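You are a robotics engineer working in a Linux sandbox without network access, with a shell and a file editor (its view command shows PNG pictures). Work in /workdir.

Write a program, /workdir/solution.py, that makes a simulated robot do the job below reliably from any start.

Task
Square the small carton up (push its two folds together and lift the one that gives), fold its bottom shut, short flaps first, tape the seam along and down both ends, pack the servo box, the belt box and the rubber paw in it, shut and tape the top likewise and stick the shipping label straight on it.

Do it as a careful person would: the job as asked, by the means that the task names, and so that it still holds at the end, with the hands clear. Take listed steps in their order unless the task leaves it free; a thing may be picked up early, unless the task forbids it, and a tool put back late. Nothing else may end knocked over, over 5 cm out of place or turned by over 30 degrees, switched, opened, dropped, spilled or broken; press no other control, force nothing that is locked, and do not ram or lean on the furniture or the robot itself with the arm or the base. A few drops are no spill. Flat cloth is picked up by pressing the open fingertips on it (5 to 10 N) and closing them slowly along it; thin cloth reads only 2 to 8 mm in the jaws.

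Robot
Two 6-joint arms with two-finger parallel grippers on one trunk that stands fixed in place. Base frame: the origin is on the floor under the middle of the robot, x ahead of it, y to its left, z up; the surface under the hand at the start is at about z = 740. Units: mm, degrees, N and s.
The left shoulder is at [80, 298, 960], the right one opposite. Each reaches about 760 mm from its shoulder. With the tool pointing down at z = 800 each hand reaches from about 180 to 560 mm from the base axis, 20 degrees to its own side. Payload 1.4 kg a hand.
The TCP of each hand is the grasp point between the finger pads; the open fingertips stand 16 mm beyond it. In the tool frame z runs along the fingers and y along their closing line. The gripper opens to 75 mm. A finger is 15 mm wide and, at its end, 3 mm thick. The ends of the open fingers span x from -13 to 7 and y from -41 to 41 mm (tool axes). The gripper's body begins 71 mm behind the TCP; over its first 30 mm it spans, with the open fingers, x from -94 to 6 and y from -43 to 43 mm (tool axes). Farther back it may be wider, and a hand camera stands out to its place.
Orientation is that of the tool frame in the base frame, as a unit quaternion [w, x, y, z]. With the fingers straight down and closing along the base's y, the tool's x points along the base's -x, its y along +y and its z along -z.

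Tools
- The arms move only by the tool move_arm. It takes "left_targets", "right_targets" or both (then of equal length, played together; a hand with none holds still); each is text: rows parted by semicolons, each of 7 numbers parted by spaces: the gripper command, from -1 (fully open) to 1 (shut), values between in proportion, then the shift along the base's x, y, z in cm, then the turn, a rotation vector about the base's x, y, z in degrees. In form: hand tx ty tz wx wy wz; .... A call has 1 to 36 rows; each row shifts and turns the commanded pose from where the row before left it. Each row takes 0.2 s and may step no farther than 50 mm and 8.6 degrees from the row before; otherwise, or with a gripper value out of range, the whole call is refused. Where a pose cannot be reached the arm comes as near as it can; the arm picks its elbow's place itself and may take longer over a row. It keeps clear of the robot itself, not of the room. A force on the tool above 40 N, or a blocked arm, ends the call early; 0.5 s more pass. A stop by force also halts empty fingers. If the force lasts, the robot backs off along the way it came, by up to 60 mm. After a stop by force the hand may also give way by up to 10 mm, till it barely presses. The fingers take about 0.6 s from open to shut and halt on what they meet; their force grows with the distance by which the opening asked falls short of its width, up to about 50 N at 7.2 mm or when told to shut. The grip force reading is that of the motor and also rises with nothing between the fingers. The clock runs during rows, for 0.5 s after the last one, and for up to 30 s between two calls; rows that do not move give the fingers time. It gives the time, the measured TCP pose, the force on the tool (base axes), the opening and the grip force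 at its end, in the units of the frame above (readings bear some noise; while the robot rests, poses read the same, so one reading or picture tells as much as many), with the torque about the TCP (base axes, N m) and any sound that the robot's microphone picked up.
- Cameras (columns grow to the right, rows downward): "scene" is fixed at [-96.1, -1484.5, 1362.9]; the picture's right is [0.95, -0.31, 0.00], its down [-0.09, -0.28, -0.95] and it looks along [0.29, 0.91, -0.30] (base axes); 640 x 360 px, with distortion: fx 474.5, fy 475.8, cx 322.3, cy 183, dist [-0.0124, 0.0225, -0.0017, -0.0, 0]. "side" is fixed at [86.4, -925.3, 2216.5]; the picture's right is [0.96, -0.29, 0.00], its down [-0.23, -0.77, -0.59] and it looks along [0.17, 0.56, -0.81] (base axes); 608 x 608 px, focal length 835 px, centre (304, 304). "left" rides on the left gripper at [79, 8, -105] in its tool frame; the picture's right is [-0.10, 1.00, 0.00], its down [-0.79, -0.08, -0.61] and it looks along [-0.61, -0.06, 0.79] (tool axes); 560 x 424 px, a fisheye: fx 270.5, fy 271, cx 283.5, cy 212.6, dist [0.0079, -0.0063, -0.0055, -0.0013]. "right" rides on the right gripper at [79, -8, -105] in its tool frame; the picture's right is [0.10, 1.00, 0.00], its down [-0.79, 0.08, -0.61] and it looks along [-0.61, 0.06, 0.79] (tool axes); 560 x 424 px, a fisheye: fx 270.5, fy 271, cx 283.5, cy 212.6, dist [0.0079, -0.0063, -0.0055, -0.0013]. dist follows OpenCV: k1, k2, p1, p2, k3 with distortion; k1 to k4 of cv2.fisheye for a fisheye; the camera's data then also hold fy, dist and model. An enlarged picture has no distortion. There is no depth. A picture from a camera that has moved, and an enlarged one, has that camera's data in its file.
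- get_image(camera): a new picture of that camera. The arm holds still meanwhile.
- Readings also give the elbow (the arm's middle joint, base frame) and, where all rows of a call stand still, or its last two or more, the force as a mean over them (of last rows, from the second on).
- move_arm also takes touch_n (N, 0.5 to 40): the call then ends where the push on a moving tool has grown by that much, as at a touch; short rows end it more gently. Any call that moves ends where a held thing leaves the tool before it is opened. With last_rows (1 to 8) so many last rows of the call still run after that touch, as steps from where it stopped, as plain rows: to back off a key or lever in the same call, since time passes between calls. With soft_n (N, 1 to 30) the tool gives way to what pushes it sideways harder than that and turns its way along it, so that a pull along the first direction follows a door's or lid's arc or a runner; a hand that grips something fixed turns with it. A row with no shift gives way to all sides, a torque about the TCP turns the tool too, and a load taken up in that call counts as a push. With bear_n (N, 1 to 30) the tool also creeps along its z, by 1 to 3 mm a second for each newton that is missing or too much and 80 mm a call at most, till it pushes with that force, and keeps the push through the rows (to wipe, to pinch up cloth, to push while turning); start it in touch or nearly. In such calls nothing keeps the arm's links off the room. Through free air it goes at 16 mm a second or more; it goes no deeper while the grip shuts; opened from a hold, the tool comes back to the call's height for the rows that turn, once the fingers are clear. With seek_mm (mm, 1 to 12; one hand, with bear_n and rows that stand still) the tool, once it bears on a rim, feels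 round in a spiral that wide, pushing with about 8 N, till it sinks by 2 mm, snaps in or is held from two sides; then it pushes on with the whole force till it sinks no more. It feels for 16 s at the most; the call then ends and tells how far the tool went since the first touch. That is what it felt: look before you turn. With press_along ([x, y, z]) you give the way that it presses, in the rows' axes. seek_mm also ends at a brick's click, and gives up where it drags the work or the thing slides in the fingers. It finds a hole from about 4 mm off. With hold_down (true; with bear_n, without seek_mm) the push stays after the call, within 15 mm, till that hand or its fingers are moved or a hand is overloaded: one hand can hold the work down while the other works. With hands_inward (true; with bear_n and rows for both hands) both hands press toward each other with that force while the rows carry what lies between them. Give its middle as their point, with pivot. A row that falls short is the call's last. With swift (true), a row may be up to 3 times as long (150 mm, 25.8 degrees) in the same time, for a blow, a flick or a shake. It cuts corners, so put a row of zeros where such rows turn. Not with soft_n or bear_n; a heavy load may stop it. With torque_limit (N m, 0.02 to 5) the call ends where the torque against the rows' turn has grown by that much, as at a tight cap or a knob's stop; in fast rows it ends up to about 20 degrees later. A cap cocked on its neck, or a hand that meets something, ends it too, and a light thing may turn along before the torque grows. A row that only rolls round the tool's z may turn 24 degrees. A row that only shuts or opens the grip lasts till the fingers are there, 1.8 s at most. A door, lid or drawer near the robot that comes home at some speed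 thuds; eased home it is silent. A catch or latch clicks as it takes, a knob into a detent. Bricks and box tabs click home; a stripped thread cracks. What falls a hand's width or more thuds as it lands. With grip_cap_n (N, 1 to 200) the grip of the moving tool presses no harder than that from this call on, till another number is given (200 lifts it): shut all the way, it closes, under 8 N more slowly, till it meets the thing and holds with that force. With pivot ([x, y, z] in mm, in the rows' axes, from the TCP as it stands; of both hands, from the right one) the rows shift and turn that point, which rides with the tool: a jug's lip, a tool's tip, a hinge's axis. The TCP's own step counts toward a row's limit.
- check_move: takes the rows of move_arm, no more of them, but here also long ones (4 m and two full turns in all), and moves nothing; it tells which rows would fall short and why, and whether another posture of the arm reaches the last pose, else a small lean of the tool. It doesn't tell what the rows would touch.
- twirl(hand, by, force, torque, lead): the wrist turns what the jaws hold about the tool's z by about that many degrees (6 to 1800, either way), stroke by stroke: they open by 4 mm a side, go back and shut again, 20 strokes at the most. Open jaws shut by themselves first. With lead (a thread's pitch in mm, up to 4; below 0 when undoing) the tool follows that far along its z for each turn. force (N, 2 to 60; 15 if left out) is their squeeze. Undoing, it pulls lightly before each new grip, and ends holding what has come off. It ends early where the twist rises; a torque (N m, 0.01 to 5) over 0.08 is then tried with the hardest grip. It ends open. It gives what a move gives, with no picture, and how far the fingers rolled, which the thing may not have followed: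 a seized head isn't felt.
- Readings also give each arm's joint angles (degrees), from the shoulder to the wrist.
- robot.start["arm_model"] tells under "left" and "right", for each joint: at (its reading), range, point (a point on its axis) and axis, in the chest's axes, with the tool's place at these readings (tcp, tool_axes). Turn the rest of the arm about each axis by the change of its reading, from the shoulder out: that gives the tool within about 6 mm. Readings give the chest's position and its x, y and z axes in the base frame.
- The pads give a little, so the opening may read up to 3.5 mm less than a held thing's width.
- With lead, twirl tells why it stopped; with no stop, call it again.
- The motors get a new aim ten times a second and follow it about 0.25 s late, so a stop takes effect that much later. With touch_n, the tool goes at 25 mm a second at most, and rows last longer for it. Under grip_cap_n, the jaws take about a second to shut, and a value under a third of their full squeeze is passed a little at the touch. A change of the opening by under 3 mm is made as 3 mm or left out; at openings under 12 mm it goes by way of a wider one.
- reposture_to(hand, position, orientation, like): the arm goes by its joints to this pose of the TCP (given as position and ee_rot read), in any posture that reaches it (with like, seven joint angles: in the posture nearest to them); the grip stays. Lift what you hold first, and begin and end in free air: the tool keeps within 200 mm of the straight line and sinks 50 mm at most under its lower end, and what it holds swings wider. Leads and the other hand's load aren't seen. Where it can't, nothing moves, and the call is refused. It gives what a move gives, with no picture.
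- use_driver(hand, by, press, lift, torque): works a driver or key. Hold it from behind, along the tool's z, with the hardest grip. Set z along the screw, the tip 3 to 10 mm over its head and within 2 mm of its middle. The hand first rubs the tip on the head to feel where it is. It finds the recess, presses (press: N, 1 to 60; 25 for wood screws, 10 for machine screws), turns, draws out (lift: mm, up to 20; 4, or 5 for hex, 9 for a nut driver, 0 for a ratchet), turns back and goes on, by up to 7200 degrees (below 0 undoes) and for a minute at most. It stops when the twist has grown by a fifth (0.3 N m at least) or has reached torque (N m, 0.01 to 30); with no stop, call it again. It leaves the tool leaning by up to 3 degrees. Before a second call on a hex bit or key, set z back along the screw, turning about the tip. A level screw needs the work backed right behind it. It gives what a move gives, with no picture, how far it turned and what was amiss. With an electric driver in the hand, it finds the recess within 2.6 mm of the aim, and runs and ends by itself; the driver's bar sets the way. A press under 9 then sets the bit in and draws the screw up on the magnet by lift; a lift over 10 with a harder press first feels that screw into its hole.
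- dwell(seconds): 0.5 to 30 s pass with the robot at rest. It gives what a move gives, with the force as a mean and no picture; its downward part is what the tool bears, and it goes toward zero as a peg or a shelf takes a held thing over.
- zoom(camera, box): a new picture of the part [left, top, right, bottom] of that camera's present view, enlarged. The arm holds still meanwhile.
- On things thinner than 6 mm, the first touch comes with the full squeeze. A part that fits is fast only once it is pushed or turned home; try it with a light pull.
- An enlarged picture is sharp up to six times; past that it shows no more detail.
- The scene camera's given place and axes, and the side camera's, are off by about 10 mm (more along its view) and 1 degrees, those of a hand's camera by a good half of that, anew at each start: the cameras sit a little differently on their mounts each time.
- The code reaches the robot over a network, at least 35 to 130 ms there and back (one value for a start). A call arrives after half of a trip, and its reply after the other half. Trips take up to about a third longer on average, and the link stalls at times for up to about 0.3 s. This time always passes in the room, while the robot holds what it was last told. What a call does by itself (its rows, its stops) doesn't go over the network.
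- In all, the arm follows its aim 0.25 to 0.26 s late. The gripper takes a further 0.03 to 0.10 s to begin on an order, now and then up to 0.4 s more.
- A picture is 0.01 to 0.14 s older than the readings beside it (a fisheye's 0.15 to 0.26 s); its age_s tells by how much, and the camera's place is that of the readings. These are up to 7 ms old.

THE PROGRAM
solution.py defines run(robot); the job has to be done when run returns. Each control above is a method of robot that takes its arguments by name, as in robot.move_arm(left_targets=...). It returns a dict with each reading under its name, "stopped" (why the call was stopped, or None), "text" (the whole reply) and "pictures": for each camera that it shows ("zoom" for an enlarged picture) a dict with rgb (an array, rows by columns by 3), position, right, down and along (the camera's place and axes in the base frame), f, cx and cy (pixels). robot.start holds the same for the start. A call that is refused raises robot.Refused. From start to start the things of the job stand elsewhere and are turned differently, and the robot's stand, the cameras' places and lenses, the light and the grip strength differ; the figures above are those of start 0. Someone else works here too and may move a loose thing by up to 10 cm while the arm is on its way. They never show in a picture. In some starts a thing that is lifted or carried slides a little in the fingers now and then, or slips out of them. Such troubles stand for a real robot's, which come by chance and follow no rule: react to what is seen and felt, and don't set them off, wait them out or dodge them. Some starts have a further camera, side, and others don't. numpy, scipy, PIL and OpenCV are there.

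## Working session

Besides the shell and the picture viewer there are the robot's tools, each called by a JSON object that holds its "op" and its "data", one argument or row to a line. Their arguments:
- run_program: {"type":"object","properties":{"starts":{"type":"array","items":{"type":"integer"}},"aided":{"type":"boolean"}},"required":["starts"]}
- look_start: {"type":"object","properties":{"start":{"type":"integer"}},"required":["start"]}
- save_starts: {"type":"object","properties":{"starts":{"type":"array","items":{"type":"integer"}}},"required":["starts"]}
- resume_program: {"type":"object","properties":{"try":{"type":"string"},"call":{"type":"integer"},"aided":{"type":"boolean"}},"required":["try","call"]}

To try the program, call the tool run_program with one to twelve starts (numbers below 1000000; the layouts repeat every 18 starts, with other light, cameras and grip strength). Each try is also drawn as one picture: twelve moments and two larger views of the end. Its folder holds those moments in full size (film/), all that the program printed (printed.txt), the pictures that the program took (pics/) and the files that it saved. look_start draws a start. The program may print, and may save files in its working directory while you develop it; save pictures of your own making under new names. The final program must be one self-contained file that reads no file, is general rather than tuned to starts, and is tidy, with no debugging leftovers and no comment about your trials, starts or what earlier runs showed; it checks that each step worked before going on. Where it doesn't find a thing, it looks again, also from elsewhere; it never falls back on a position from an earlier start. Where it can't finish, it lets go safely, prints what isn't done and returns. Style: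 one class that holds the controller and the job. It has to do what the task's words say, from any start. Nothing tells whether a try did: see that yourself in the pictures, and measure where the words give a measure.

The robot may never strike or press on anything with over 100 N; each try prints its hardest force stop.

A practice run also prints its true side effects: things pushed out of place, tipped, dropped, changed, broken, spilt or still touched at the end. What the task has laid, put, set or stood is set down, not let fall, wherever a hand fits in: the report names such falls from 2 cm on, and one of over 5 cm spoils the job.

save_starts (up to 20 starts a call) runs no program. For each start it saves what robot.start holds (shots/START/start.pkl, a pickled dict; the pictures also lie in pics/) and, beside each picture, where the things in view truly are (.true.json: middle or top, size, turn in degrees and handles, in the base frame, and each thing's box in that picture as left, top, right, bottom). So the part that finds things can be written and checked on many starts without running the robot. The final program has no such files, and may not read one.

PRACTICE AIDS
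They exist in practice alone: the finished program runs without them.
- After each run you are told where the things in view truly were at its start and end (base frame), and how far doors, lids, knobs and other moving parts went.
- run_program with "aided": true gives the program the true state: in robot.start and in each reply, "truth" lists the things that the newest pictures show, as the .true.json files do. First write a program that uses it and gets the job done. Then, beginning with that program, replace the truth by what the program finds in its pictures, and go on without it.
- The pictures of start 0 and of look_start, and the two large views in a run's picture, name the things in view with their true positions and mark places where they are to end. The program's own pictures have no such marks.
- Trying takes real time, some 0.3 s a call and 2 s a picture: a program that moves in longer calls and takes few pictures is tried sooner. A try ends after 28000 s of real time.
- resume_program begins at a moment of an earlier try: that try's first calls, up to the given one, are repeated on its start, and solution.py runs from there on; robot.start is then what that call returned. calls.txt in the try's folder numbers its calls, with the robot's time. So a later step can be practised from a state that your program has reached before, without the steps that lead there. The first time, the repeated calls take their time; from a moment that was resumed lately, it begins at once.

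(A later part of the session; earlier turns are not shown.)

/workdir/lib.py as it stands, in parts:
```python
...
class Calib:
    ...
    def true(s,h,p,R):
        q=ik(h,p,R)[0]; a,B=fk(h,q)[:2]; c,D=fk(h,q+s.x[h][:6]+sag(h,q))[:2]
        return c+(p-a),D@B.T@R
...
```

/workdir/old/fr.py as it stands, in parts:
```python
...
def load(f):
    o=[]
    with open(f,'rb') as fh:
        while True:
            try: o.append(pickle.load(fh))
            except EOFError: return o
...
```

```bash
cd /workdir && grep -n "def " src/f_job.py | sed -n 24,80p; sed -n '/def press_shut/,/def take_item/p' src/f_job.py; grep -n -A28 "^GUN = " src/c_shapes.py | cut -c1-170; grep -n -B1 -A14 "def gun_grip" src/c_shapes.py
```

```text
203:        def dragging(hand):
215:    def lay_out(self):
218:        def lies_well():
222:    def open_sheet(self, ledge_height):
229:        def lift(x, z, force=ZERO):
232:        def swing(first, last, push):
238:        def expect(wall):
261:    def square_up(self):
267:    def clasp(self, course, swing, outcome):
269:        def aims(x, y, z, yaw, gap=0, squeeze=0):
292:    def shift_carton(self, start, goal):
299:    def swing_tube(self):
305:    def carry(self, lean, course):
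311:        def aim(x, y, yaw, roll, lift, back=0, lean=lean):
329:    def stand_up(self):
331:        def roll():
337:    def turn_to(self, place, yaw, within):
339:        def turn():
346:        def is_there():
350:    def tip_over(self):
368:    def flap_aims(self, flaps, angles, radii=56, pushes=0, sinks=2, ups=0):
386:    def bend(self, flaps, angles, radii, pushes, sinks=2):
393:    def leave_flaps(self, flaps, angles, radii, rest):
403:    def spread(self):
413:    def fold(self, flaps, which):
419:        def pair(folding, backing):
433:    def overfold(self):
444:    def fold_pair(self, flaps):
448:    def fold_short_flaps(self):
453:    def fold_long_flaps(self):
459:    def press_shut(self):
471:    def holding_aim(self, height, force=0):
476:    def hold_flap(self):
483:    def run_tape(self, held):
487:        def aim(x, z, lean, press=0, facing=0, drag=0):
492:        def roll(*where, step=5, gain=0.5, **how):
495:        def stick(*where, **how):
538:    def tape(self):
539:        def once():
553:    def item_aim(self, frame, berth, height, tilt=0):
558:    def berth_way(self, berth):
564:    def take_item(self, thing):
568:        def turned_like(yaw):
572:        def margin(frame):
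590:    def set_down(self, aims):
601:    def is_packed(self, thing):
604:    def pack(self, thing):
605:        def put_in():
611:        def look():
617:    def pack_all(self):
624:    def label_aim(self, frame, x, z, pitch=30):
627:    def label_place(self):
631:    def choose_slant(self, frame):
641:    def take_label(self):
660:    def lay_label(self):
665:        def finger(x, y, z, force=0):
685:    def stick_label(self):
    def press_shut(self):
        """Press both long flaps down with the left hand's two fingertips, and keep them so."""
        frame, top = square_frame(self.carton), top_of(self.carton)
        R = jaw_axes(way(frame, 0.7, 0, -1), frame.R[:, 1], -frame.R[:, 0])
        self.opening['left'] = OPEN
        self.travel(left=Aim(at(frame, -40, 0, top + 80), R))
        self.settle(left=Aim(at(frame, -40, 0, top + 62), R))
        for height, force, opening in ((47, 0, OPEN), (30, 6, OPEN), (15, 10, 60), (5, 13, 38), (1, 15, 30)):
            self.opening['left'] = opening
            self.drive(gain=0.4, left=Aim(at(frame, -40, 0, top + height), R, force=-force * Z))
        self.carton = self.carton._replace(flaps=np.full(4, 90.0))

    def holding_aim(self, height, force=0):
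        frame = square_frame(self.carton)
        return Aim(at(frame, -60, 55, top_of(self.carton) + height),
                   jaw_axes(way(frame, 0.45, -0.8, -1), frame.R[:, 1], -frame.R[:, 0]), force=-force * Z)

    def hold_flap(self):
        """Hold the carton by pressing the left hand on a flap, clear of the seam."""
        self.opening['left'] = SHUT
        self.drive(15, gain=0, left=self.holding_aim(25))
        for height, force in ((10, 0), (1, 8), (1, 14)):
            self.drive(gain=0.4, left=self.holding_aim(height, force))

    def run_tape(self, held):
        """Roll the tape up the near end wall, along the seam and down the far wall, and cut it."""
        frame, top = square_frame(self.carton), top_of(self.carton)

        def aim(x, z, lean, press=0, facing=0, drag=0):
            normal = frame.R @ mix(X, Z, facing)
            pose = Pose(at(frame, x, 0, top + z), frame.R @ spin(-Y, lean) @ stack(-Z, X, -Y))
            return self.gun_aim(held, pose, ROLLER, drag * frame.R @ mix(Z, -X, facing) - press * normal, 1, normal * bool(press))

        def roll(*where, step=5, gain=0.5, **how):
            self.drive(step, 4, gain, gain, right=aim(*where, **how))

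        def stick(*where, **how):
            for press in (3, 5, 6, 7):
                roll(*where, press, **how)
                if 'rip' in self.heard:
                    break
            return press + 1
        self.travel(right=aim(165, 10, -5))
        held = self.gun_in_hand(held)
        for x, gain in ((145, 0.7), (135, 0.5), (130, 0.3)):
            roll(x, -30, -5, step=10, gain=gain)
        free = self.lag['right'][:3].copy()
        press = stick(120, -30, -5)
        if 'rip' not in self.heard:
            raise RuntimeError('the tape does not take hold')
        for z in (-21, -14):
            roll(118, z, -5, press, drag=1.5)
        roll(118, -7, -5, 2, gain=0)
        self.lag['right'][:3] = free
        roll(114, 12, -5, gain=0, drag=1)
        roll(96, 12, -5, gain=0.3, facing=90, drag=1)
        roll(94, 7, -5, 9, 90, 1)
        roll(75, 7, -5, 9, 90, 2)
        self.withdraw('left', back=0, up=24)
        self.hold_flap()
        for x, lean in ((50, 8), (22, 20), (-8, 32), (-40, 42), (-70, 50), (-90, 52), (-100, 52)):
            roll(x, 7, lean, 9, 90, 2, step=8)
        self.lag['right'][:3] = free
        roll(-104, 11, 52, gain=0)
        roll(-130, 11, 52, gain=0.3, facing=90, drag=1)
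        for x, z in ((-132, -15), (-128, -17)):
            roll(x, z, 52, gain=0.3, facing=180, drag=1)
        press = stick(-122, -18, 52, facing=180, drag=1)
        for z in (-33, -53):
            roll(-122, z, 52, press, 180, 2)
        for lean in range(47, 20, -5):
            roll(-122, -53, lean, 3, 180)
            if 'snap' in self.heard:
                break
        roll(-142, -50, lean, step=10, gain=0)
        self.withdraw('left', up=60)
        self.travel(left=HOME)
        roll(-150, 45, lean, step=12, gain=0)

    def tape(self):
        def once():
            self.park_gun()
            self.turn_to(self.bench, TAPE_YAW, 8)
            self.press_shut()
            self.see_carton()
            self.take_gun(TAPE_GRIP)
            self.drive(15, gain=0, right=[self.gun_at(TAPE_GRIP, self.gun, height) for height in (5, 120)])
            self.run_tape(TAPE_GRIP)
            self.bring_gun_back(TAPE_GRIP)
        self.sealed = False
        self.insist(lambda: self.sealed, once, lambda: (self.see_gun(), self.see_tape()), tries=4)

    # ----------------------------------------------------------------------------------------------------- packing

    def item_aim(self, frame, berth, height, tilt=0):
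        """The aim that holds a thing `height` above where it would lie in this frame."""
        return Aim(at(frame, berth.offset, 0, 24 + height),
                   frame.R @ spin(X, tilt) @ spin(Y, berth.lean) @ axes(-Z, X), ZERO)

    def berth_way(self, berth):
        """Aims that lead from above the carton down between its flaps to a berth."""
        frame = square_frame(self.carton)
        return [self.item_aim(Pose(at(frame, berth.x, share * berth.y, BOARD - TABLE), frame.R), berth, height, share * berth.tilt)
                for height, share in ((200, 0.3), (128, 0.4), (78, 0.7), (38, 1), (0, 1))]

    def take_item(self, thing):
159:GUN = blocks(*GUN_RED, (HUB, (106, 106, 48), True), (ROLLER, (24, 24, 50), True))
160-GUN_SPHERES = np.array([[-135, -15, 29, 24], [-100, -15, 29, 24], [-20, -15, 29, 30], [37, 11, 29, 60],
161-                        [95, -25, 29, 36], [140, -42, 29, 30]], float)
162-
163-
164-def gun_grip(x, z, lean, camera_side):
165-    """The gun's pose in tool axes when its handle is gripped at x and z from above, leaning toward the roller."""
166-    R = axes(mix(-Z, X, lean), camera_side).T
167-    return Pose(-R @ vec(x, HANDLE[1], z), R)
168-
169-
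170-TAPE_GRIP = gun_grip(-42, 22, 15, X)
171-CARRY_GRIPS = [gun_grip(-58, 22, lean, side) for lean, side in ((30, -X), (10, -X), (15, X), (-10, X), (-25, X))]
172-
173-
174-FLAT = Carton(0, 0, 0, 2.0, np.zeros(4), True, False)
175-SHEET_RIM = np.vstack([grid(np.linspace(-185, 185, 19), (-124, 124), 0), grid((-185, 185), np.linspace(-104, 104, 11), 0)])
176-
177-
178-def carton_shape(carton):
179-    """The carton's walls, working flaps, other flaps and tapes as a function of x, y, yaw, wall angle and four folds."""
180-    def shape(guess):
181-        wall, folds = guess[..., 3], guess[..., 4:]
182-        across = heading(wall)
183-        along = X + 0 * across
184-        runs = np.stack([across, across, along, along], -2)
185-        outward = np.stack([heading(wall + 90), heading(wall - 90), 0 * along - Y, 0 * along + Y], -2)
186-        middles = np.stack([-LENGTH * along, LENGTH * along, -WIDTH * across, WIDTH * across], -2) / 2 + CARD / 2 * outward
187-        spans = vec(WIDTH, WIDTH, LENGTH, LENGTH)[:, None] / 2
163-
164:def gun_grip(x, z, lean, camera_side):
165-    """The gun's pose in tool axes when its handle is gripped at x and z from above, leaning toward the roller."""
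166-    R = axes(mix(-Z, X, lean), camera_side).T
167-    return Pose(-R @ vec(x, HANDLE[1], z), R)
168-
169-
170-TAPE_GRIP = gun_grip(-42, 22, 15, X)
171-CARRY_GRIPS = [gun_grip(-58, 22, lean, side) for lean, side in ((30, -X), (10, -X), (15, X), (-10, X), (-25, X))]
172-
173-
174-FLAT = Carton(0, 0, 0, 2.0, np.zeros(4), True, False)
175-SHEET_RIM = np.vstack([grid(np.linspace(-185, 185, 19), (-124, 124), 0), grid((-185, 185), np.linspace(-104, 104, 11), 0)])
176-
177-
178-def carton_shape(carton):
```

```bash
cd /workdir && sed -n 730,752p runs/072_start18/moves.txt | cut -c1-260; echo; sed -n 775,786p runs/072_start22/moves.txt | cut -c1-260; echo; sed -n 300,312p runs/072_start29/moves.txt | cut -c1-260; cat t16.py
```

```text
exec(open('off.py').read())
d=rundir(sys.argv[1])
for c in loadall(d+'/calls.pk'):
    if int(sys.argv[2])<=c['n']<=int(sys.argv[3]) and c['name'] in('move_arm','dwell'):
        r=c['reply']; print(c['n'],*[f"{h[0]} {r[h+'_position']} F {r[h+'_wrist_force']} w {r[h+'_width']} ff {r[h+'_finger_force']}" for h in HANDS if h+'_targets' in c['args']],r.get('heard') or '',r['stopped'] or '')
```

```bash
cd /workdir && wc -l runs/072_start18/moves.txt; head -3 runs/072_start18/moves.txt | cut -c1-200; python3 t16.py 072_start18 715 752 | cut -c1-200; echo; python3 t16.py 072_start22 772 786 | cut -c1-200; echo; python3 t16.py 072_start29 298 312 | cut -c1-200
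```

```text
429 runs/072_start18/moves.txt
51 take_gun | r at 342 -528 809 miss -2 2 -5 lag -1 2 -4 0 -0 0 F -2 1 2 w 62.2 
52 take_gun | r at 339 -526 804 miss 1 1 0 lag -1 2 -4 0 -0 0 F 1 -0 2 w 62.2 
53 take_gun | r at 340 -526 763 miss 1 1 -1 lag -0 3 -4 0 -0 0 F 0 -1 0 w 62.2 
715 l [453.1, -8.0, 844.4] F [-0.1, 6.9, 1.4] w 0.0 ff 34.0 r [394.9, -131.4, 910.5] F [-5.1, -7.7, 3.5] w 0.0 ff 38.5  
716 l [453.0, -7.9, 844.4] F [-0.2, 7.7, 0.0] w 0.0 ff 34.2 r [403.0, -118.1, 898.5] F [-4.6, -6.3, 4.0] w 0.0 ff 38.6  
717 l [453.4, -7.5, 844.2] F [-0.9, 5.5, 2.3] w 0.0 ff 34.1 r [407.7, -109.4, 886.9] F [-0.4, -4.9, 5.5] w 0.0 ff 38.7  
718 l [454.2, -6.9, 844.1] F [-2.6, 4.4, 0.9] w 0.0 ff 34.5 r [411.0, -103.7, 872.8] F [-1.8, -4.4, 5.7] w 0.0 ff 38.1  
719 l [455.9, -7.3, 844.1] F [-0.7, 2.1, -0.1] w 0.0 ff 34.1 r [412.4, -101.4, 857.9] F [-0.6, -3.6, 6.0] w 0.0 ff 39.0  
720  
721 l [462.0, -2.5, 844.0] F [0.6, -1.3, 0.6] w 0.0 ff 34.1 r [408.2, -102.7, 889.0] F [-0.2, 0.3, -1.5] w 0.0 ff 38.6  
722 l [460.0, 1.8, 839.1] F [-0.7, 0.2, -0.2] w 0.0 ff 33.9 r [398.5, -117.8, 906.2] F [-1.7, 0.5, -2.5] w 0.0 ff 39.0  
723 l [467.3, 11.2, 947.7] F [2.6, -2.5, -1.0] w 0.0 ff 34.4 r [393.5, -127.4, 952.9] F [0.2, 0.3, -1.9] w 0.0 ff 38.6  
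724 l [353.4, 42.1, 1063.9] F [0.0, 0.9, -0.7] w 0.0 ff 33.9  
725 r [353.2, -208.1, 1048.3] F [0.2, 0.6, -1.3] w 0.0 ff 39.2  
729 l [380.1, -49.7, 943.4] F [1.7, -0.6, 1.1] w 75.0 ff 0.0  
730 l [381.6, -50.3, 926.2] F [1.3, -0.3, 1.4] w 75.0 ff 0.1  
731 l [379.4, -53.8, 922.6] F [-0.3, 1.0, 1.2] w 75.0 ff 0.1  
732 l [379.5, -54.6, 907.2] F [0.1, -0.1, 1.7] w 75.0 ff 0.1  
733 l [375.4, -48.8, 881.2] F [0.4, 0.7, 4.6] w 75.0 ff 0.0  
734 l [374.1, -49.9, 866.2] F [-0.7, 0.3, 10.0] w 59.5 ff 0.1  
735 l [373.4, -50.0, 857.1] F [-2.3, 1.8, 15.1] w 37.8 ff 1.4  
736 l [372.7, -51.6, 856.4] F [-3.0, 3.5, 17.0] w 30.1 ff 1.5  
737 r [353.7, -214.6, 1027.6] F [1.8, 0.2, 0.8] w 0.0 ff 38.2  
739 r [435.2, -607.6, 880.5] F [-1.1, 2.8, -0.8] w 61.3 ff 0.0  
741 r [438.7, -613.4, 816.4] F [-0.1, -0.3, 1.0] w 61.3 ff 0.2  
742 r [435.8, -610.8, 808.2] F [1.6, -1.0, 0.7] w 61.3 ff 0.0  
743 r [433.9, -609.1, 804.8] F [-1.0, 3.1, 1.9] w 61.3 ff 0.1  
744 r [433.1, -608.6, 804.6] F [-3.0, 2.7, -0.2] w 61.3 ff 0.0  
745 r [434.5, -611.6, 766.0] F [-1.2, 1.6, 0.6] w 61.3 ff 0.0  
746 r [435.9, -612.7, 765.7] F [0.2, 0.1, 0.8] w 61.3 ff 0.1  
747 r [433.5, -609.7, 762.1] F [2.1, -1.8, -0.4] w 61.3 ff 0.2  
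748 r [433.4, -609.3, 761.8] F [0.3, 0.7, 0.3] w 61.3 ff 0.0  
749 r [434.0, -610.4, 761.8] F [2.1, -0.5, 0.5] w 21.9 ff 50.1  
750 r [442.1, -607.7, 896.3] F [0.1, 0.3, -0.1] w 0.0 ff 38.6  stopped in row 11 (right hand): the held thing left the tool; the commanded pose is now the measured one
751 l [379.0, -57.2, 866.5] F [-0.3, 0.7, 4.1] w 45.9 ff 0.1  
752 l [356.7, -41.6, 946.2] F [0.9, -0.4, -2.2] w 46.0 ff 0.1  

772 r [211.2, 80.0, 963.8] F [-3.3, 3.5, -5.7] w 21.8 ff 55.8  
773 r [212.8, 77.7, 965.9] F [-4.0, 1.1, -4.1] w 21.8 ff 56.0 rip 
774 r [214.6, 77.9, 955.8] F [-4.1, 2.9, -1.8] w 21.8 ff 56.9  
775 r [215.1, 76.9, 935.7] F [-4.5, 3.2, -2.0] w 21.8 ff 56.5 rip, snap, rip 
776 r [225.9, 74.7, 949.3] F [-2.1, 2.2, -4.9] w 21.8 ff 56.4 rip 
777 r [238.5, 67.9, 962.0] F [-1.4, 0.1, -4.1] w 21.8 ff 56.0 snap 
778 r [215.4, 78.0, 961.3] F [0.6, -0.3, -4.4] w 21.8 ff 56.1  
779 l [403.9, 77.9, 931.2] F [-1.3, -1.4, -1.5] w 0.0 ff 43.2  
780 l [360.5, 362.4, 964.2] F [3.4, 0.3, -0.1] w 0.0 ff 43.3  
781 r [208.4, 83.2, 1055.1] F [1.1, 1.2, -6.4] w 21.8 ff 55.9  
782 r [548.9, -388.7, 966.3] F [-0.8, 1.0, -4.2] w 21.8 ff 55.9  
783 r [499.5, -495.9, 939.7] F [0.4, 0.1, 0.2] w 0.0 ff 42.7 thud stopped in row 8 (right hand): the held thing left the tool; the commanded pose is now the measured one
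784 l [360.2, 362.0, 964.1] F [0.2, -0.5, 0.2] w 16.0 ff 0.0  
785 r [499.7, -495.6, 939.6] F [0.2, -0.2, 0.0] w 16.0 ff 0.0  
786 r [335.0, -583.2, 950.4] F [1.1, -2.7, 0.4] w 0.0 ff 42.8  

298 l [391.3, -61.6, 931.6] F [-1.5, 0.2, 10.4] w 37.1 ff 0.1  
299 l [390.7, -63.1, 930.8] F [-3.5, 1.9, 13.6] w 30.4 ff 2.5  
300 r [340.6, -244.9, 1058.3] F [-2.0, -0.4, -0.2] w 0.0 ff 40.3  
302 r [305.8, -630.5, 881.3] F [0.8, 0.5, 0.9] w 61.2 ff 0.0  
304 r [305.7, -636.8, 814.3] F [-0.1, 0.3, 1.5] w 61.2 ff 0.0  
305 r [304.3, -636.0, 812.2] F [1.4, 0.3, 0.6] w 61.2 ff 0.0  
306 r [303.4, -636.6, 769.4] F [0.1, 0.5, 0.9] w 61.2 ff 0.1  
307 r [302.6, -637.1, 768.9] F [0.5, -0.9, 1.8] w 21.7 ff 51.6  
308 r [303.2, -633.1, 878.6] F [-0.1, 1.7, -5.8] w 21.7 ff 52.4  
309 r [553.9, -402.7, 1102.2] F [0.2, -0.4, 0.0] w 0.0 ff 40.9 thud stopped in row 36 (right hand): the held thing left the tool; the commanded pose is now the measured one
310 l [396.3, -68.3, 942.2] F [-0.7, 1.8, 3.0] w 46.5 ff 0.1  
311 l [375.4, -50.6, 1036.6] F [-2.7, 4.3, -2.6] w 46.5 ff 0.0  
312 r [554.0, -402.4, 1102.2] F [0.3, 0.5, 0.2] w 16.1 ff 0.0  
```

```bash
cd /workdir && ls runs/072_start18 | head -50 | tr '\n' ' '; for s in 18 22 29; do echo; echo == $s; grep -i "gun" runs/072_start$s/notes.txt | tail -12 | cut -c1-200; done
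```

```text
047_s0.jpg 060_s1.jpg 075_s2.jpg 100_s3.jpg 130_s4.jpg 145_s5.jpg 219_s6.jpg 275_s7.jpg 350_s8.jpg 389_s9.jpg 404_s10.jpg 418_s11.jpg 516_s12.jpg 530_s13.jpg 669_s14.jpg 727_s15.jpg 843_s16.jpg calls.pk calls.txt film film.png fits.pk moves.txt notes.txt pics printed.txt solution.py state_0.pk state_1.pk state_10.pk state_11.pk state_12.pk state_13.pk state_14.pk state_15.pk state_16.pk state_2.pk state_3.pk state_4.pk state_5.pk state_6.pk state_7.pk state_8.pk state_9.pk state_end.pk survey.pk views.pk 
== 18
819   gun True 466 -608 46 ([469.0, -609.0, 769.0], 45.0, 0)
819   TROUBLE the tape gun lies out of reach ['shift_gun']
823   gun True 469 -605 46 ([469.0, -609.0, 769.0], 45.0, 0)
823   TROUBLE the tape gun lies out of reach ['shift_gun']
827   gun True 469 -605 46 ([469.0, -609.0, 769.0], 45.0, 0)
827   TROUBLE the tape gun lies out of reach ['shift_gun']
831   gun True 468 -605 46 ([469.0, -609.0, 769.0], 45.0, 0)
831   TROUBLE the tape gun lies out of reach ['shift_gun']
835   gun True 467 -607 46 ([469.0, -609.0, 769.0], 45.0, 0)
835   TROUBLE 5 tries did not do it ['once', 'park_gun']
839   gun True 468 -605 46 ([469.0, -609.0, 769.0], 45.0, 0)
    self.insist(lambda: self.sealed, once, lambda: (self.see_gun(), self.see_tape()), tries=4)

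== 22
798   gun True 590 -507 96 ([608.0, -481.0, 769.0], 98.0, 0)
798   TROUBLE the tape gun lies out of reach ['shift_gun']
802   gun True 589 -507 96 ([608.0, -481.0, 769.0], 98.0, 0)
802   TROUBLE the tape gun lies out of reach ['shift_gun']
806   gun True 590 -506 97 ([608.0, -481.0, 769.0], 98.0, 0)
806   TROUBLE the tape gun lies out of reach ['shift_gun']
810   gun True 590 -506 97 ([608.0, -481.0, 769.0], 98.0, 0)
810   TROUBLE the tape gun lies out of reach ['shift_gun']
814   gun True 590 -507 96 ([608.0, -481.0, 769.0], 98.0, 0)
  File "solution.py", line 1400, in return_gun
    self.insist(lambda: self.gun_is_at(home, 24), lambda: self.shift_gun(home), self.see_gun, tries=5)
815   TROUBLE 5 tries did not do it ['work', 'return_gun']

== 29
346   TROUBLE the tape gun lies out of reach ['shift_gun']
350   gun True 620 -355 -218 ([609.0, -334.0, 801.0], 151.0, 90)
350   TROUBLE 5 tries did not do it ['once', 'park_gun']
354   gun False 620 -355 -218 ([609.0, -334.0, 801.0], 151.0, 90)
356   gun False 620 -355 -218 ([609.0, -334.0, 801.0], 151.0, 90)
358   gun False 620 -355 -218 ([609.0, -334.0, 801.0], 151.0, 90)
366   gun False 150 85 107 ([609.0, -334.0, 801.0], 151.0, 90)
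369   gun False 150 85 107 ([609.0, -334.0, 801.0], 151.0, 90)
    self.insist(lambda: self.sealed, once, lambda: (self.see_gun(), self.see_tape()), tries=4)
    self.insist(lambda: self.sealed, once, lambda: (self.see_gun(), self.see_tape()), tries=4)
  File "solution.py", line 1191, in see_gun
    views.append(self.look('right', at(on_table(*self.gun), 0, 0, 30), bearing, 72, 330))
```

```bash
cd /workdir && cat src/e_see.py
```

```text
    def climb(self, score, guess, spread, rounds, first=100):
        """Search around a guess for the numbers with the best score, narrowing in on the best of each round."""
        scatter = np.diag(np.square(spread))
        for size in [first] + [100] * (rounds - 1):
            tries = self.random.multivariate_normal(guess, scatter, size, check_valid='ignore')
            best = tries[np.argsort(-score(tries))[:12]]
            if size > 100:
                guess, scatter = best[0], scatter * (30 / size) ** (2 / 3)
                continue
            scatter = 0.55 * scatter + 0.45 * (best - guess).T @ (best - guess) / len(best)
            guess = best.mean(0)
        return guess

    def colours(self, views, test):
        return [cv2.GaussianBlur(np.where(view.clear > 0, test(view.tint - self.wood[view.hand]), 0).astype(np.float32),
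                                 (0, 0), 2) for view in views]

    def find_red(self, views, guess, spread):
        """The x, y and yaw at which the gun's red parts lie best on red, and how well from -1 to 1."""
        score = colour_score(views, self.colours(views, looks_red), standing(blocks(*GUN_RED)), guess)
        found = self.climb(score, guess, spread, 12, first=3000)
        return found, score(found[None])[0]

    def fine_fit(self, views, shape, guess, spread):
        """Where, near a guess, a shape's edges lie on the views' edges, and how well from 0 to 1."""
        found, spread = guess, np.array(spread, float)
        for blur, share in ((4, 1), (2, 0.4), (1, 0.15)):
            score = edge_score(views, blurred_edges(views, blur), shape, found)[0]
            found = self.climb(lambda tries: np.log(score(tries) + 1e-6)
                               - 0.003 * np.square((tries - guess) / (spread + 1e-6)).sum(-1), found, share * spread, 8)
        return found, score(found[None])[0]

    def table_tints(self, views):
        """Learn the table's tint in each camera, and return the table top as all views agree on it."""
        cells = stack(MAP_X[:, None], MAP_Y, TABLE)
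        layers = []
        for hand in HANDS:
            seen = []
            for view in (view for view in views if view.hand == hand):
                uv = project(view, cells)
                steep = (sample(view.clear, uv) == 255) & (unit(view.p - cells)[..., 2] > 0.4)
                seen.append(np.ma.array(sample(view.tint, uv), mask=np.repeat(~steep[..., None], 3, -1)))
            tints = np.ma.median(np.ma.array(seen), 0)[:, :, 1:].compressed().reshape(-1, 2)
            warm = tints[tints.sum(1) > np.percentile(tints.sum(1), 40)]
            self.wood[hand] = np.r_[0, np.median(warm, 0)]
            for _ in range(8):
                self.wood[hand][1:] = tints[norm(tints - self.wood[hand][1:]) < 0.05].mean(0)
            layers += [layer - self.wood[hand] for layer in seen]
        return np.ma.median(np.ma.array(layers), 0).filled(-1)

    def map_table(self, tints):
        """From the table's tints, map how far each place is from its near and right edges and from what stands on it."""
        cells = stack(MAP_X[:, None], MAP_Y, TABLE)
        bare = (norm(tints[..., 1:]) < 0.09) | (looks_card(tints) > 0) & (tints[..., 1] > -0.5)

        def inside(corner, points):
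            return local(on_table(*corner), points)[..., :2].min(-1)

        def cover(corners):
            return np.array([(np.clip(inside(corner, cells[::2, ::2]), -5, 5) * (bare[::2, ::2] - 0.4)).sum() for corner in corners])
        self.edge_room = inside(self.climb(cover, vec(270, -650, 0), [60, 80, 4], 10), cells).astype(np.float32)
        gun = cdist(cells.reshape(-1, 3), at(on_table(*self.gun), *GUN_SPHERES[:, :2].T, 0)) < GUN_SPHERES[:, 3] + 45
        things = (self.edge_room > 15) & ~bare & ~gun.any(1).reshape(bare.shape)
        things = cv2.morphologyEx(things.astype(np.uint8), cv2.MORPH_OPEN, np.ones((3, 3)))
        self.free_room = distances(1 - things) - distances(things)

    def find_leaflet(self, points):
        """The leaflet that leans behind the work, as a box: the plane on which most of the raised features lie."""
        points = points[(points[:, 2] > TABLE + 35) & (points[:, 2] < TABLE + 280) & (np.abs(points[:, 0] - 750) < 250)]
        turns = grid(np.arange(-40, 41), np.arange(25, 48))
        normals = mix(-heading(turns[:, 0]), Z, turns[:, 1])
        depths = np.sort(normals @ points.T, axis=1)
        counts = np.array([np.searchsorted(row, row + 6) - np.arange(len(row)) for row in depths])
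        best, first = np.unravel_index(counts.argmax(), counts.shape)
        R = axes(normals[best], Y)
        on_it = (points @ R)[np.abs(points @ normals[best] - depths[best, first] - 3) < 4]
        low, high = np.percentile(on_it[:, 0], (3, 97))
        return Box(R @ vec((low + high) / 2, np.median(on_it[:, 1]), np.median(on_it[:, 2]) - 50), R,
                   vec((high - low) / 2 + 70, 230, 50))

    def scan_flaps(self, views, shape, numbers, expected):
        """Try each flap at every angle. A flap that the views say little about stays as expected."""
        maps = blurred_edges(views, 1.5)

        def evidence(guess):
            score, count = edge_score(views, maps, shape, guess)
            return count * (score(guess[None])[0] - 0.13) - np.minimum(np.abs(guess[4:] - expected) / 6, 3).sum()
        for flap in LONG + SHORT:
            angles = np.arange(-70 if flap in LONG else -25, 111, 5)
            tries = np.tile(numbers, (1 + len(angles), 1))
            tries[1:, 4 + flap] = angles
            numbers = max(tries, key=evidence)
        return numbers

    def fit_parts(self, views, carton):
        """The carton as it fits best near a guess, and its score, which is low if any one view disagrees."""
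        shape, guess = carton_shape(carton), carton_numbers(carton)
        for _ in range(3):
            found, score = self.fine_fit(views, shape, guess, leeway(carton))
            guess = found if carton.lying or carton.taped else self.scan_flaps(views, shape, found, carton.flaps)
            if np.abs(guess - found).max() < 8:
                break
        each = [edge_score([view], blurred_edges([view], 1), shape, found) for view in views]
        return (Carton(*found[:4], found[4:], *carton[5:]),
                min([score] + [1.5 * own(found[None])[0] for own, count in each if count > 60]))

    def search_carton(self, views, brown, carton, reach):
        """The carton at the best of several likely places, about `reach` around a guess."""
        shape, guess, spread = carton_shape(carton), carton_numbers(carton), leeway(carton) * (np.arange(8) < 4)
        edges, colour = edge_score(views, blurred_edges(views, 4), shape, guess)[0], colour_score(views, brown, shape, guess)
        tries = guess + self.random.normal(size=(reach // 4, 500, 8)) * spread * np.r_[np.full(3, reach / 12), np.full(5, 1.8)]
        scores = np.concatenate([edges(batch) * np.maximum(colour(batch), 0) ** 2 for batch in tries])
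        seeds = []
        for seed in np.concatenate(tries)[np.argsort(-scores)[:200]]:
            if all(norm((seed - other)[:4] / (20, 20, 9, 9)) > 1 for other in seeds):
                seeds.append(seed)
        fits = [self.fine_fit(views, shape, seed, spread) for seed in seeds[:2 + reach // 12]]
        return Carton(*max(fits, key=lambda fit: fit[1])[0][:4], *carton[4:])

    def fit_carton(self, views, search=True):
        """Fit the carton to views: as expected, around that, far around, and as last seen. Returns the score."""
        brown = self.colours(views, looks_brown)
        for view, image in zip(views, brown):
            view.edges = {0: np.array(edge_maps(view)) * cv2.dilate(np.float32(image > 0), np.ones((7, 7)))}
        found, score = self.fit_parts(views, self.carton)
        for guess, reach, enough in ((self.carton, 20, 0.33), (self.carton, 60, 0.25), (self.last_seen or self.carton, 60, 0.23)):
            if search and score < enough:
                other = self.search_carton(views, brown, guess, reach)
                if norm((carton_numbers(other) - carton_numbers(found))[:4]) > 5:
                    other, other_score = self.fit_parts(views, other)
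                    found, score = (other, other_score) if other_score > (1 + reach / 500) * score else (found, score)
        if score > SURE:
            self.carton = self.last_seen = found
        return score

    def see_carton(self):
        """Look at the carton with the free hands, and from other sides if that leaves doubt. Returns the views."""
        box, hands = carton_box(self.carton), [hand for hand in HANDS if not self.busy[hand]]
        for swing, distance in ((0, 380), (30, 420), (-25, 440), (10, 400)):
            for hand in hands:
                self.face(hand, at(box, 0, 0, 0.4 * box.half[2]), SIDE[hand] * (swing - 132), 55, distance)
            views = [self.picture(hand) for hand in hands]
            if self.fit_carton(views) > SURE:
                return views
        raise RuntimeError('the carton is not to be seen')

    def see_tape(self):
        """Look whether tape runs along the seam of the shut carton and down both of its end walls."""
        self.carton = self.carton._replace(flaps=np.full(4, 90.0), taped=True)
        views = self.see_carton()
        frame, top = square_frame(self.carton), top_of(self.carton)

        def shown(runs):
            return np.array([tape_shown(view, self.carton, runs) for view in views])
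        if not self.carton.taped or (shown(np.linspace(-100, 100, 9)).max(0) > 0).sum() < 7:
            self.carton = self.carton._replace(taped=False)
            self.fit_carton(views)
        self.sealed = self.carton.taped
        for hand, bearings in (('left', (180, 205)), ('right', (-50, -35))):
            runs = SIDE[hand] * (LENGTH / 2 + CARD + vec(15, 30))
            for bearing in bearings:
                if self.sealed and shown(runs).max(0).min() < 1:
                    wall = at(frame, SIDE[hand] * LENGTH / 2, 0, top - 20)
                    views.append(self.look(hand, wall, yaw_of(frame) + bearing, 40, 260))
            self.sealed = self.sealed and shown(runs).max(0).min() > 0

    def spot(self, view, thing, base, near, within):
        """Note where a view shows a thing that lies at this height near a point, and tell whether it does."""
        length, width, height = thing.size
        best = 1.2
        for size in [thing.size] + [(length, height, width)] * (thing.corners is block_corners and height > 0):
            fits = blobs_like(view, thing, size, base, view.tint - self.wood[view.hand])
            quality = np.maximum(1 - fits[:, 3] / 3.5, 0) * (norm(fits[:, :2] - near[:2]) < within)
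            votes = ((cdist(fits[:, :2], fits[:, :2]) < 8) @ quality + quality) * (1 if size == thing.size else 0.7)
            if votes.max() > best:
                best, (x, y, yaw, _) = votes.max(), fits[votes.argmax()]
                self.sights[thing.name] = Sight(vec(x, y, base), spin(Z, yaw), size)
        return best > 1.2

    def see_thing(self, thing, base, places):
        """Look for a thing where it should be, and then at the given places."""
        known = [self.sights[thing.name].p] if thing.name in self.sights else []
        for number, place in enumerate(2 * known + places):
            place = np.r_[place[:2], base]
            if self.spot(self.look('left', place, 150 + 70 * (number % 2), 80, 350), thing, base, place, 200):
                return
        raise RuntimeError(f'the {thing.name} is not to be seen')

    def label_on_feeder(self, near):
        """The label's frame as the left camera sees it from close by, or None if it does not lie there."""
        view = self.picture('left')
        (x, y, _, height), score = self.fine_fit([view], standing(LABEL_SHEET),
                                                 np.r_[near.p[:2], yaw_of(near), near.p[2] - TABLE], [7, 7, 1, 7])
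        frame = Pose(vec(x, y, TABLE + height), near.R)
        on_it, beside = (np.median(sample(view.tint, project(view, at(frame, *grid((0, 15, 30, 45), across, 0).T)))[:, 0])
                         for across in ((-25, 0, 25), (46, 52)))
        return frame if score > 0.35 and on_it > beside + 0.4 else None

    def fit_gun(self, views, spread):
        """Fit the gun to views, and tell whether it is there."""
        rough, red = self.find_red(views, self.gun, spread)
        found, score = self.fine_fit(views, standing(GUN), rough, [8, 8, 4])
        if red > 0 and score > 0.15:
            self.gun = found
        return red > 0 and score > 0.15

    def see_gun(self):
        """Look for the gun where it should be, and else all over the right side of the table."""
        for lost in (False, True):
            if lost:
                views = [self.look('right', vec(430, y, TABLE), 180, 70, 400) for y in (-560, -340, -120)]
                self.gun = self.find_red(views, vec(450, -400, 0), [110, 170, 120])[0]
            views = []
            for bearing in (180, 100, -110):
                views.append(self.look('right', at(on_table(*self.gun), 0, 0, 30), bearing, 72, 330))
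                if self.fit_gun(views, [60, 60, 25]):
                    return
        raise RuntimeError('the tape gun is not to be seen')

    def gun_in_hand(self, held):
        """Where the gun really sits in the jaws, from the hand's own camera."""
        view, tool, hub = self.picture('right', show_load=True), self.pose('right'), at(held, *HUB + 26 * Z)

        def slipped(guess):
            R = spin(Y, guess[..., 2])
            return Pose(hub + stack(guess[..., 0], 0, guess[..., 1]) + R @ (held.p - hub), R @ held.R)

        def shape(guess):
            pose = slipped(guess)
            return placed(GUN, tool.p + pose.p @ tool.R.T, tool.R @ pose.R)
        found, score = max((self.fine_fit([view], shape, seed, [7, 7, 1.5]) for seed in grid((-10, 5), (0, 15, 30), 0)),
                           key=lambda fit: fit[1])
        if score < 0.3 or norm(found[:2]) > 20:
            raise RuntimeError('the tape gun has slid in the jaws')
        return slipped(found)
```

View /workdir/runs/072_start29/film.png

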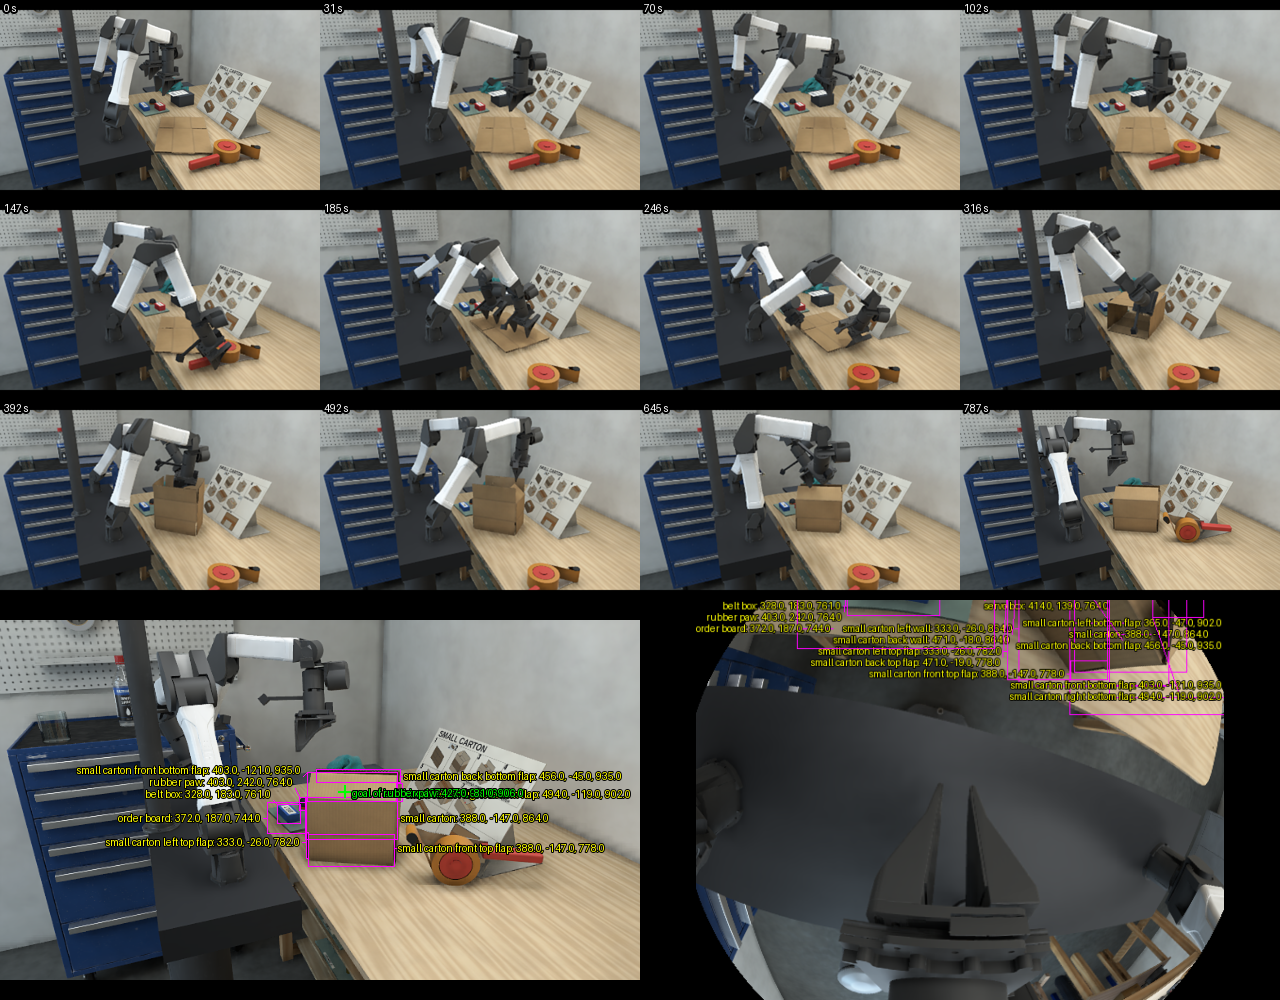

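```bash
cd /workdir && cat t15.py | head -30; ls runs/072_start29/pics | tail -20; grep -n "gun" runs/072_start18/notes.txt | head -20 | cut -c1-160; sed -n 150,160p src/c_shapes.py
```

```text
exec(open('off.py').read())
ims=[]
for a in sys.argv[1:]:
    r,*ns=a.split(':'); V={v.n:v for v in load_views(r)}
    for n in ns: ims.append(masked(V[int(n)]))
while len(ims)%3: ims.append(0*ims[0])
cv2.imwrite('v/a.png',np.vstack([np.hstack(ims[i:i+3]) for i in range(0,len(ims),3)]))
394_right.json
394_right.png
398_right.json
398_right.png
400_right.json
400_right.png
402_right.json
402_right.png
404_right.json
404_right.png
407_right.json
407_right.png
409_right.json
409_right.png
411_right.json
411_right.png
414_right.json
414_right.png
416_zoom.json
416_zoom.png
2:bench [415. -75.] gun [ 394.7 -510.     0.4] carton 419 -142 -84
3:42   gun True 395 -502 9 ([402.0, -502.0, 769.0], 8.0, 0)
6:== 1 lay the tape gun ready call 48 t 136.6 cpu 26
7:50   gun True 395 -502 9 ([402.0, -502.0, 769.0], 8.0, 0)
8:60   gun True 452 -567 34 ([457.0, -570.0, 769.0], 34.0, 0)
36:289   gun True 455 -569 34 ([457.0, -570.0, 769.0], 34.0, 0)
38:344   gun True 459 -567 33 ([462.0, -570.0, 769.0], 34.0, 0)
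86:740   gun True 460 -569 34 ([462.0, -570.0, 769.0], 34.0, 0)
88:755   gun True 467 -607 45 ([469.0, -609.0, 769.0], 45.0, 0)
92:759   TROUBLE the tape gun lies out of reach ['shift_gun']
93:763   gun True 467 -607 45 ([469.0, -609.0, 769.0], 45.0, 0)
94:763   TROUBLE the tape gun lies out of reach ['shift_gun']
95:767   gun True 468 -605 46 ([469.0, -609.0, 769.0], 45.0, 0)
96:767   TROUBLE the tape gun lies out of reach ['shift_gun']
97:771   gun True 468 -605 46 ([469.0, -609.0, 769.0], 45.0, 0)
98:771   TROUBLE the tape gun lies out of reach ['shift_gun']
99:775   gun True 468 -605 45 ([469.0, -609.0, 769.0], 45.0, 0)
100:775   TROUBLE the tape gun lies out of reach ['shift_gun']
101:779   gun True 468 -605 46 ([469.0, -609.0, 769.0], 45.0, 0)
102:779   TROUBLE 5 tries did not do it ['once', 'park_gun']


def standing(solids):
    """The shape of a rigid thing as a function of its x, y, yaw and, if given, its height above the table."""
    return lambda guess: placed(solids, stack(guess[..., 0], guess[..., 1], TABLE + guess[..., 3:].sum(-1)),
                                spin(Z, guess[..., 2]))


GUN_RED = ((HANDLE, (126, 22, 34), False), (HUB, (73, 73, 52), True))
GUN = blocks(*GUN_RED, (HUB, (106, 106, 48), True), (ROLLER, (24, 24, 50), True))
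GUN_SPHERES = np.array([[-135, -15, 29, 24], [-100, -15, 29, 24], [-20, -15, 29, 30], [37, 11, 29, 60],
```

```bash
cd /workdir && grep -H -E "lost what|held thing left|has slid|left the tool" runs/*/notes.txt | cut -c1-200 | head -40; ls runs | wc -l; python3 - <<'E'
import json,glob
t=json.load(open(glob.glob('shots/3/pics/*scene*.true.json')[0]))
for k in (t if isinstance(t,list) else t.get('things',t)):
    print(str(k)[:200])
E
```

```text
runs/067_start0/notes.txt:726   TROUBLE a move ended early: the right hand has lost what it held ['once']
runs/068_start28/notes.txt:345   TROUBLE a move ended early: the right hand has lost what it held ['once', 'bring_gun_back', 'travel']
runs/072_start18/notes.txt:750   TROUBLE a move ended early: the right hand has lost what it held ['once', 'run_rows']
runs/072_start22/notes.txt:498   TROUBLE a move ended early: the left hand has lost what it held ['put_in', 'take_item', 'run_rows']
runs/072_start22/notes.txt:783   TROUBLE a move ended early: the right hand has lost what it held ['travel', 'follow', 'run_rows']
runs/072_start29/notes.txt:309   TROUBLE a move ended early: the right hand has lost what it held ['travel', 'follow', 'run_rows']
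101
{'name': 'small carton', 'centre': [519.0, -22.0, 742.0], 'size': [220.0, 96.0, 4.0], 'yaw': -100.0, 'tilt': 0, 'foot_top_z': [740.0, 743.0], 'box': [234, 236, 322, 273]}
{'name': 'servo box', 'centre': [502.0, 239.0, 764.0], 'size': [62.0, 44.0, 32.0], 'yaw': 174.0, 'tilt': 0, 'foot_top_z': [748.0, 780.0], 'box': [208, 285, 263, 329]}
{'name': 'small carton inside', 'top': [477.0, -15.0, 818.0], 'size': [208.0, 138.0], 'yaw': -100.0}
{'name': 'belt box', 'centre': [438.0, 167.0, 761.0], 'size': [90.0, 40.0, 26.0], 'yaw': 169.0, 'tilt': 0, 'foot_top_z': [748.0, 774.0], 'box': [264, 271, 328, 311]}
{'name': 'rubber paw', 'centre': [399.0, 254.0, 764.0], 'size': [44.0, 44.0, 33.0], 'yaw': -9.0, 'tilt': 0, 'foot_top_z': [748.0, 781.0], 'box': [285, 311, 318, 345]}
{'name': 'shipping label', 'centre': [602.0, 256.0, 815.0], 'size': [76.0, 114.0, 0.0], 'yaw': -90.0, 'tilt': 0, 'foot_top_z': [814.0, 816.0], 'box': [113, 253, 214, 290]}
{'name': 'small carton back bottom flap', 'centre': [407.0, -155.0, 751.0], 'handles': [[372.0, -185.0, 751.0]], 'moves': 'turns', 'axis': [-0.18, -0.98, 0.0], 'pivot': [445.0, -161.0, 751.0], 'now': 
{'name': 'small carton front bottom flap', 'centre': [434.0, -7.0, 742.0], 'handles': [[410.0, 33.0, 742.0]], 'moves': 'turns', 'axis': [0.18, 0.98, 0.0], 'pivot': [471.0, -14.0, 742.0], 'now': 0.0, '
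{'name': 'small carton left bottom flap', 'centre': [444.0, 27.0, 748.0], 'handles': [[410.0, 8.0, 749.0]], 'moves': 'turns', 'axis': [-0.18, -0.98, 0.03], 'pivot': [481.0, 20.0, 748.0], 'now': 0.0, '
{'name': 'order board', 'centre': [445.0, 210.0, 744.0], 'size': [200.0, 160.0, 8.0], 'yaw': 171.0, 'tilt': 0, 'foot_top_z': [740.0, 748.0], 'box': [191, 273, 366, 365]}
{'name': 'small carton back wall', 'centre': [492.0, -170.0, 751.0], 'moves': 'turns', 'axis': [-0.98, 0.18, 0.0], 'pivot': [473.0, -278.0, 749.0], 'now': 178.0, 'shut_open': [90.0, 0.0], 'box': [277,
{'name': 'small carton left wall', 'centre': [525.0, 12.0, 748.0], 'moves': 'turns', 'axis': [-0.98, 0.18, 0.0], 'pivot': [512.0, -62.0, 749.0], 'now': 2.0, 'shut_open': [90.0, 0.0], 'box': [236, 227,
{'name': 'small carton back top flap', 'centre': [577.0, -185.0, 751.0], 'handles': [[606.0, -190.0, 751.0]], 'moves': 'turns', 'axis': [0.18, 0.98, 0.0], 'pivot': [540.0, -178.0, 751.0], 'now': 0.0, 
{'name': 'small carton front top flap', 'centre': [604.0, -37.0, 742.0], 'handles': [[633.0, -43.0, 742.0]], 'moves': 'turns', 'axis': [-0.18, -0.98, 0.0], 'pivot': [566.0, -31.0, 742.0], 'now': 0.0, 
{'name': 'small carton left top flap', 'centre': [606.0, -2.0, 748.0], 'handles': [[635.0, -7.0, 748.0]], 'moves': 'turns', 'axis': [0.18, 0.98, -0.03], 'pivot': [568.0, 5.0, 748.0], 'now': 0.0, 'shut
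{'name': 'label feeder', 'centre': [628.0, 256.0, 777.0], 'size': [120.0, 118.0, 75.0], 'yaw': -90.0, 'tilt': 0, 'foot_top_z': [740.0, 815.0], 'box': [85, 247, 205, 342]}
```

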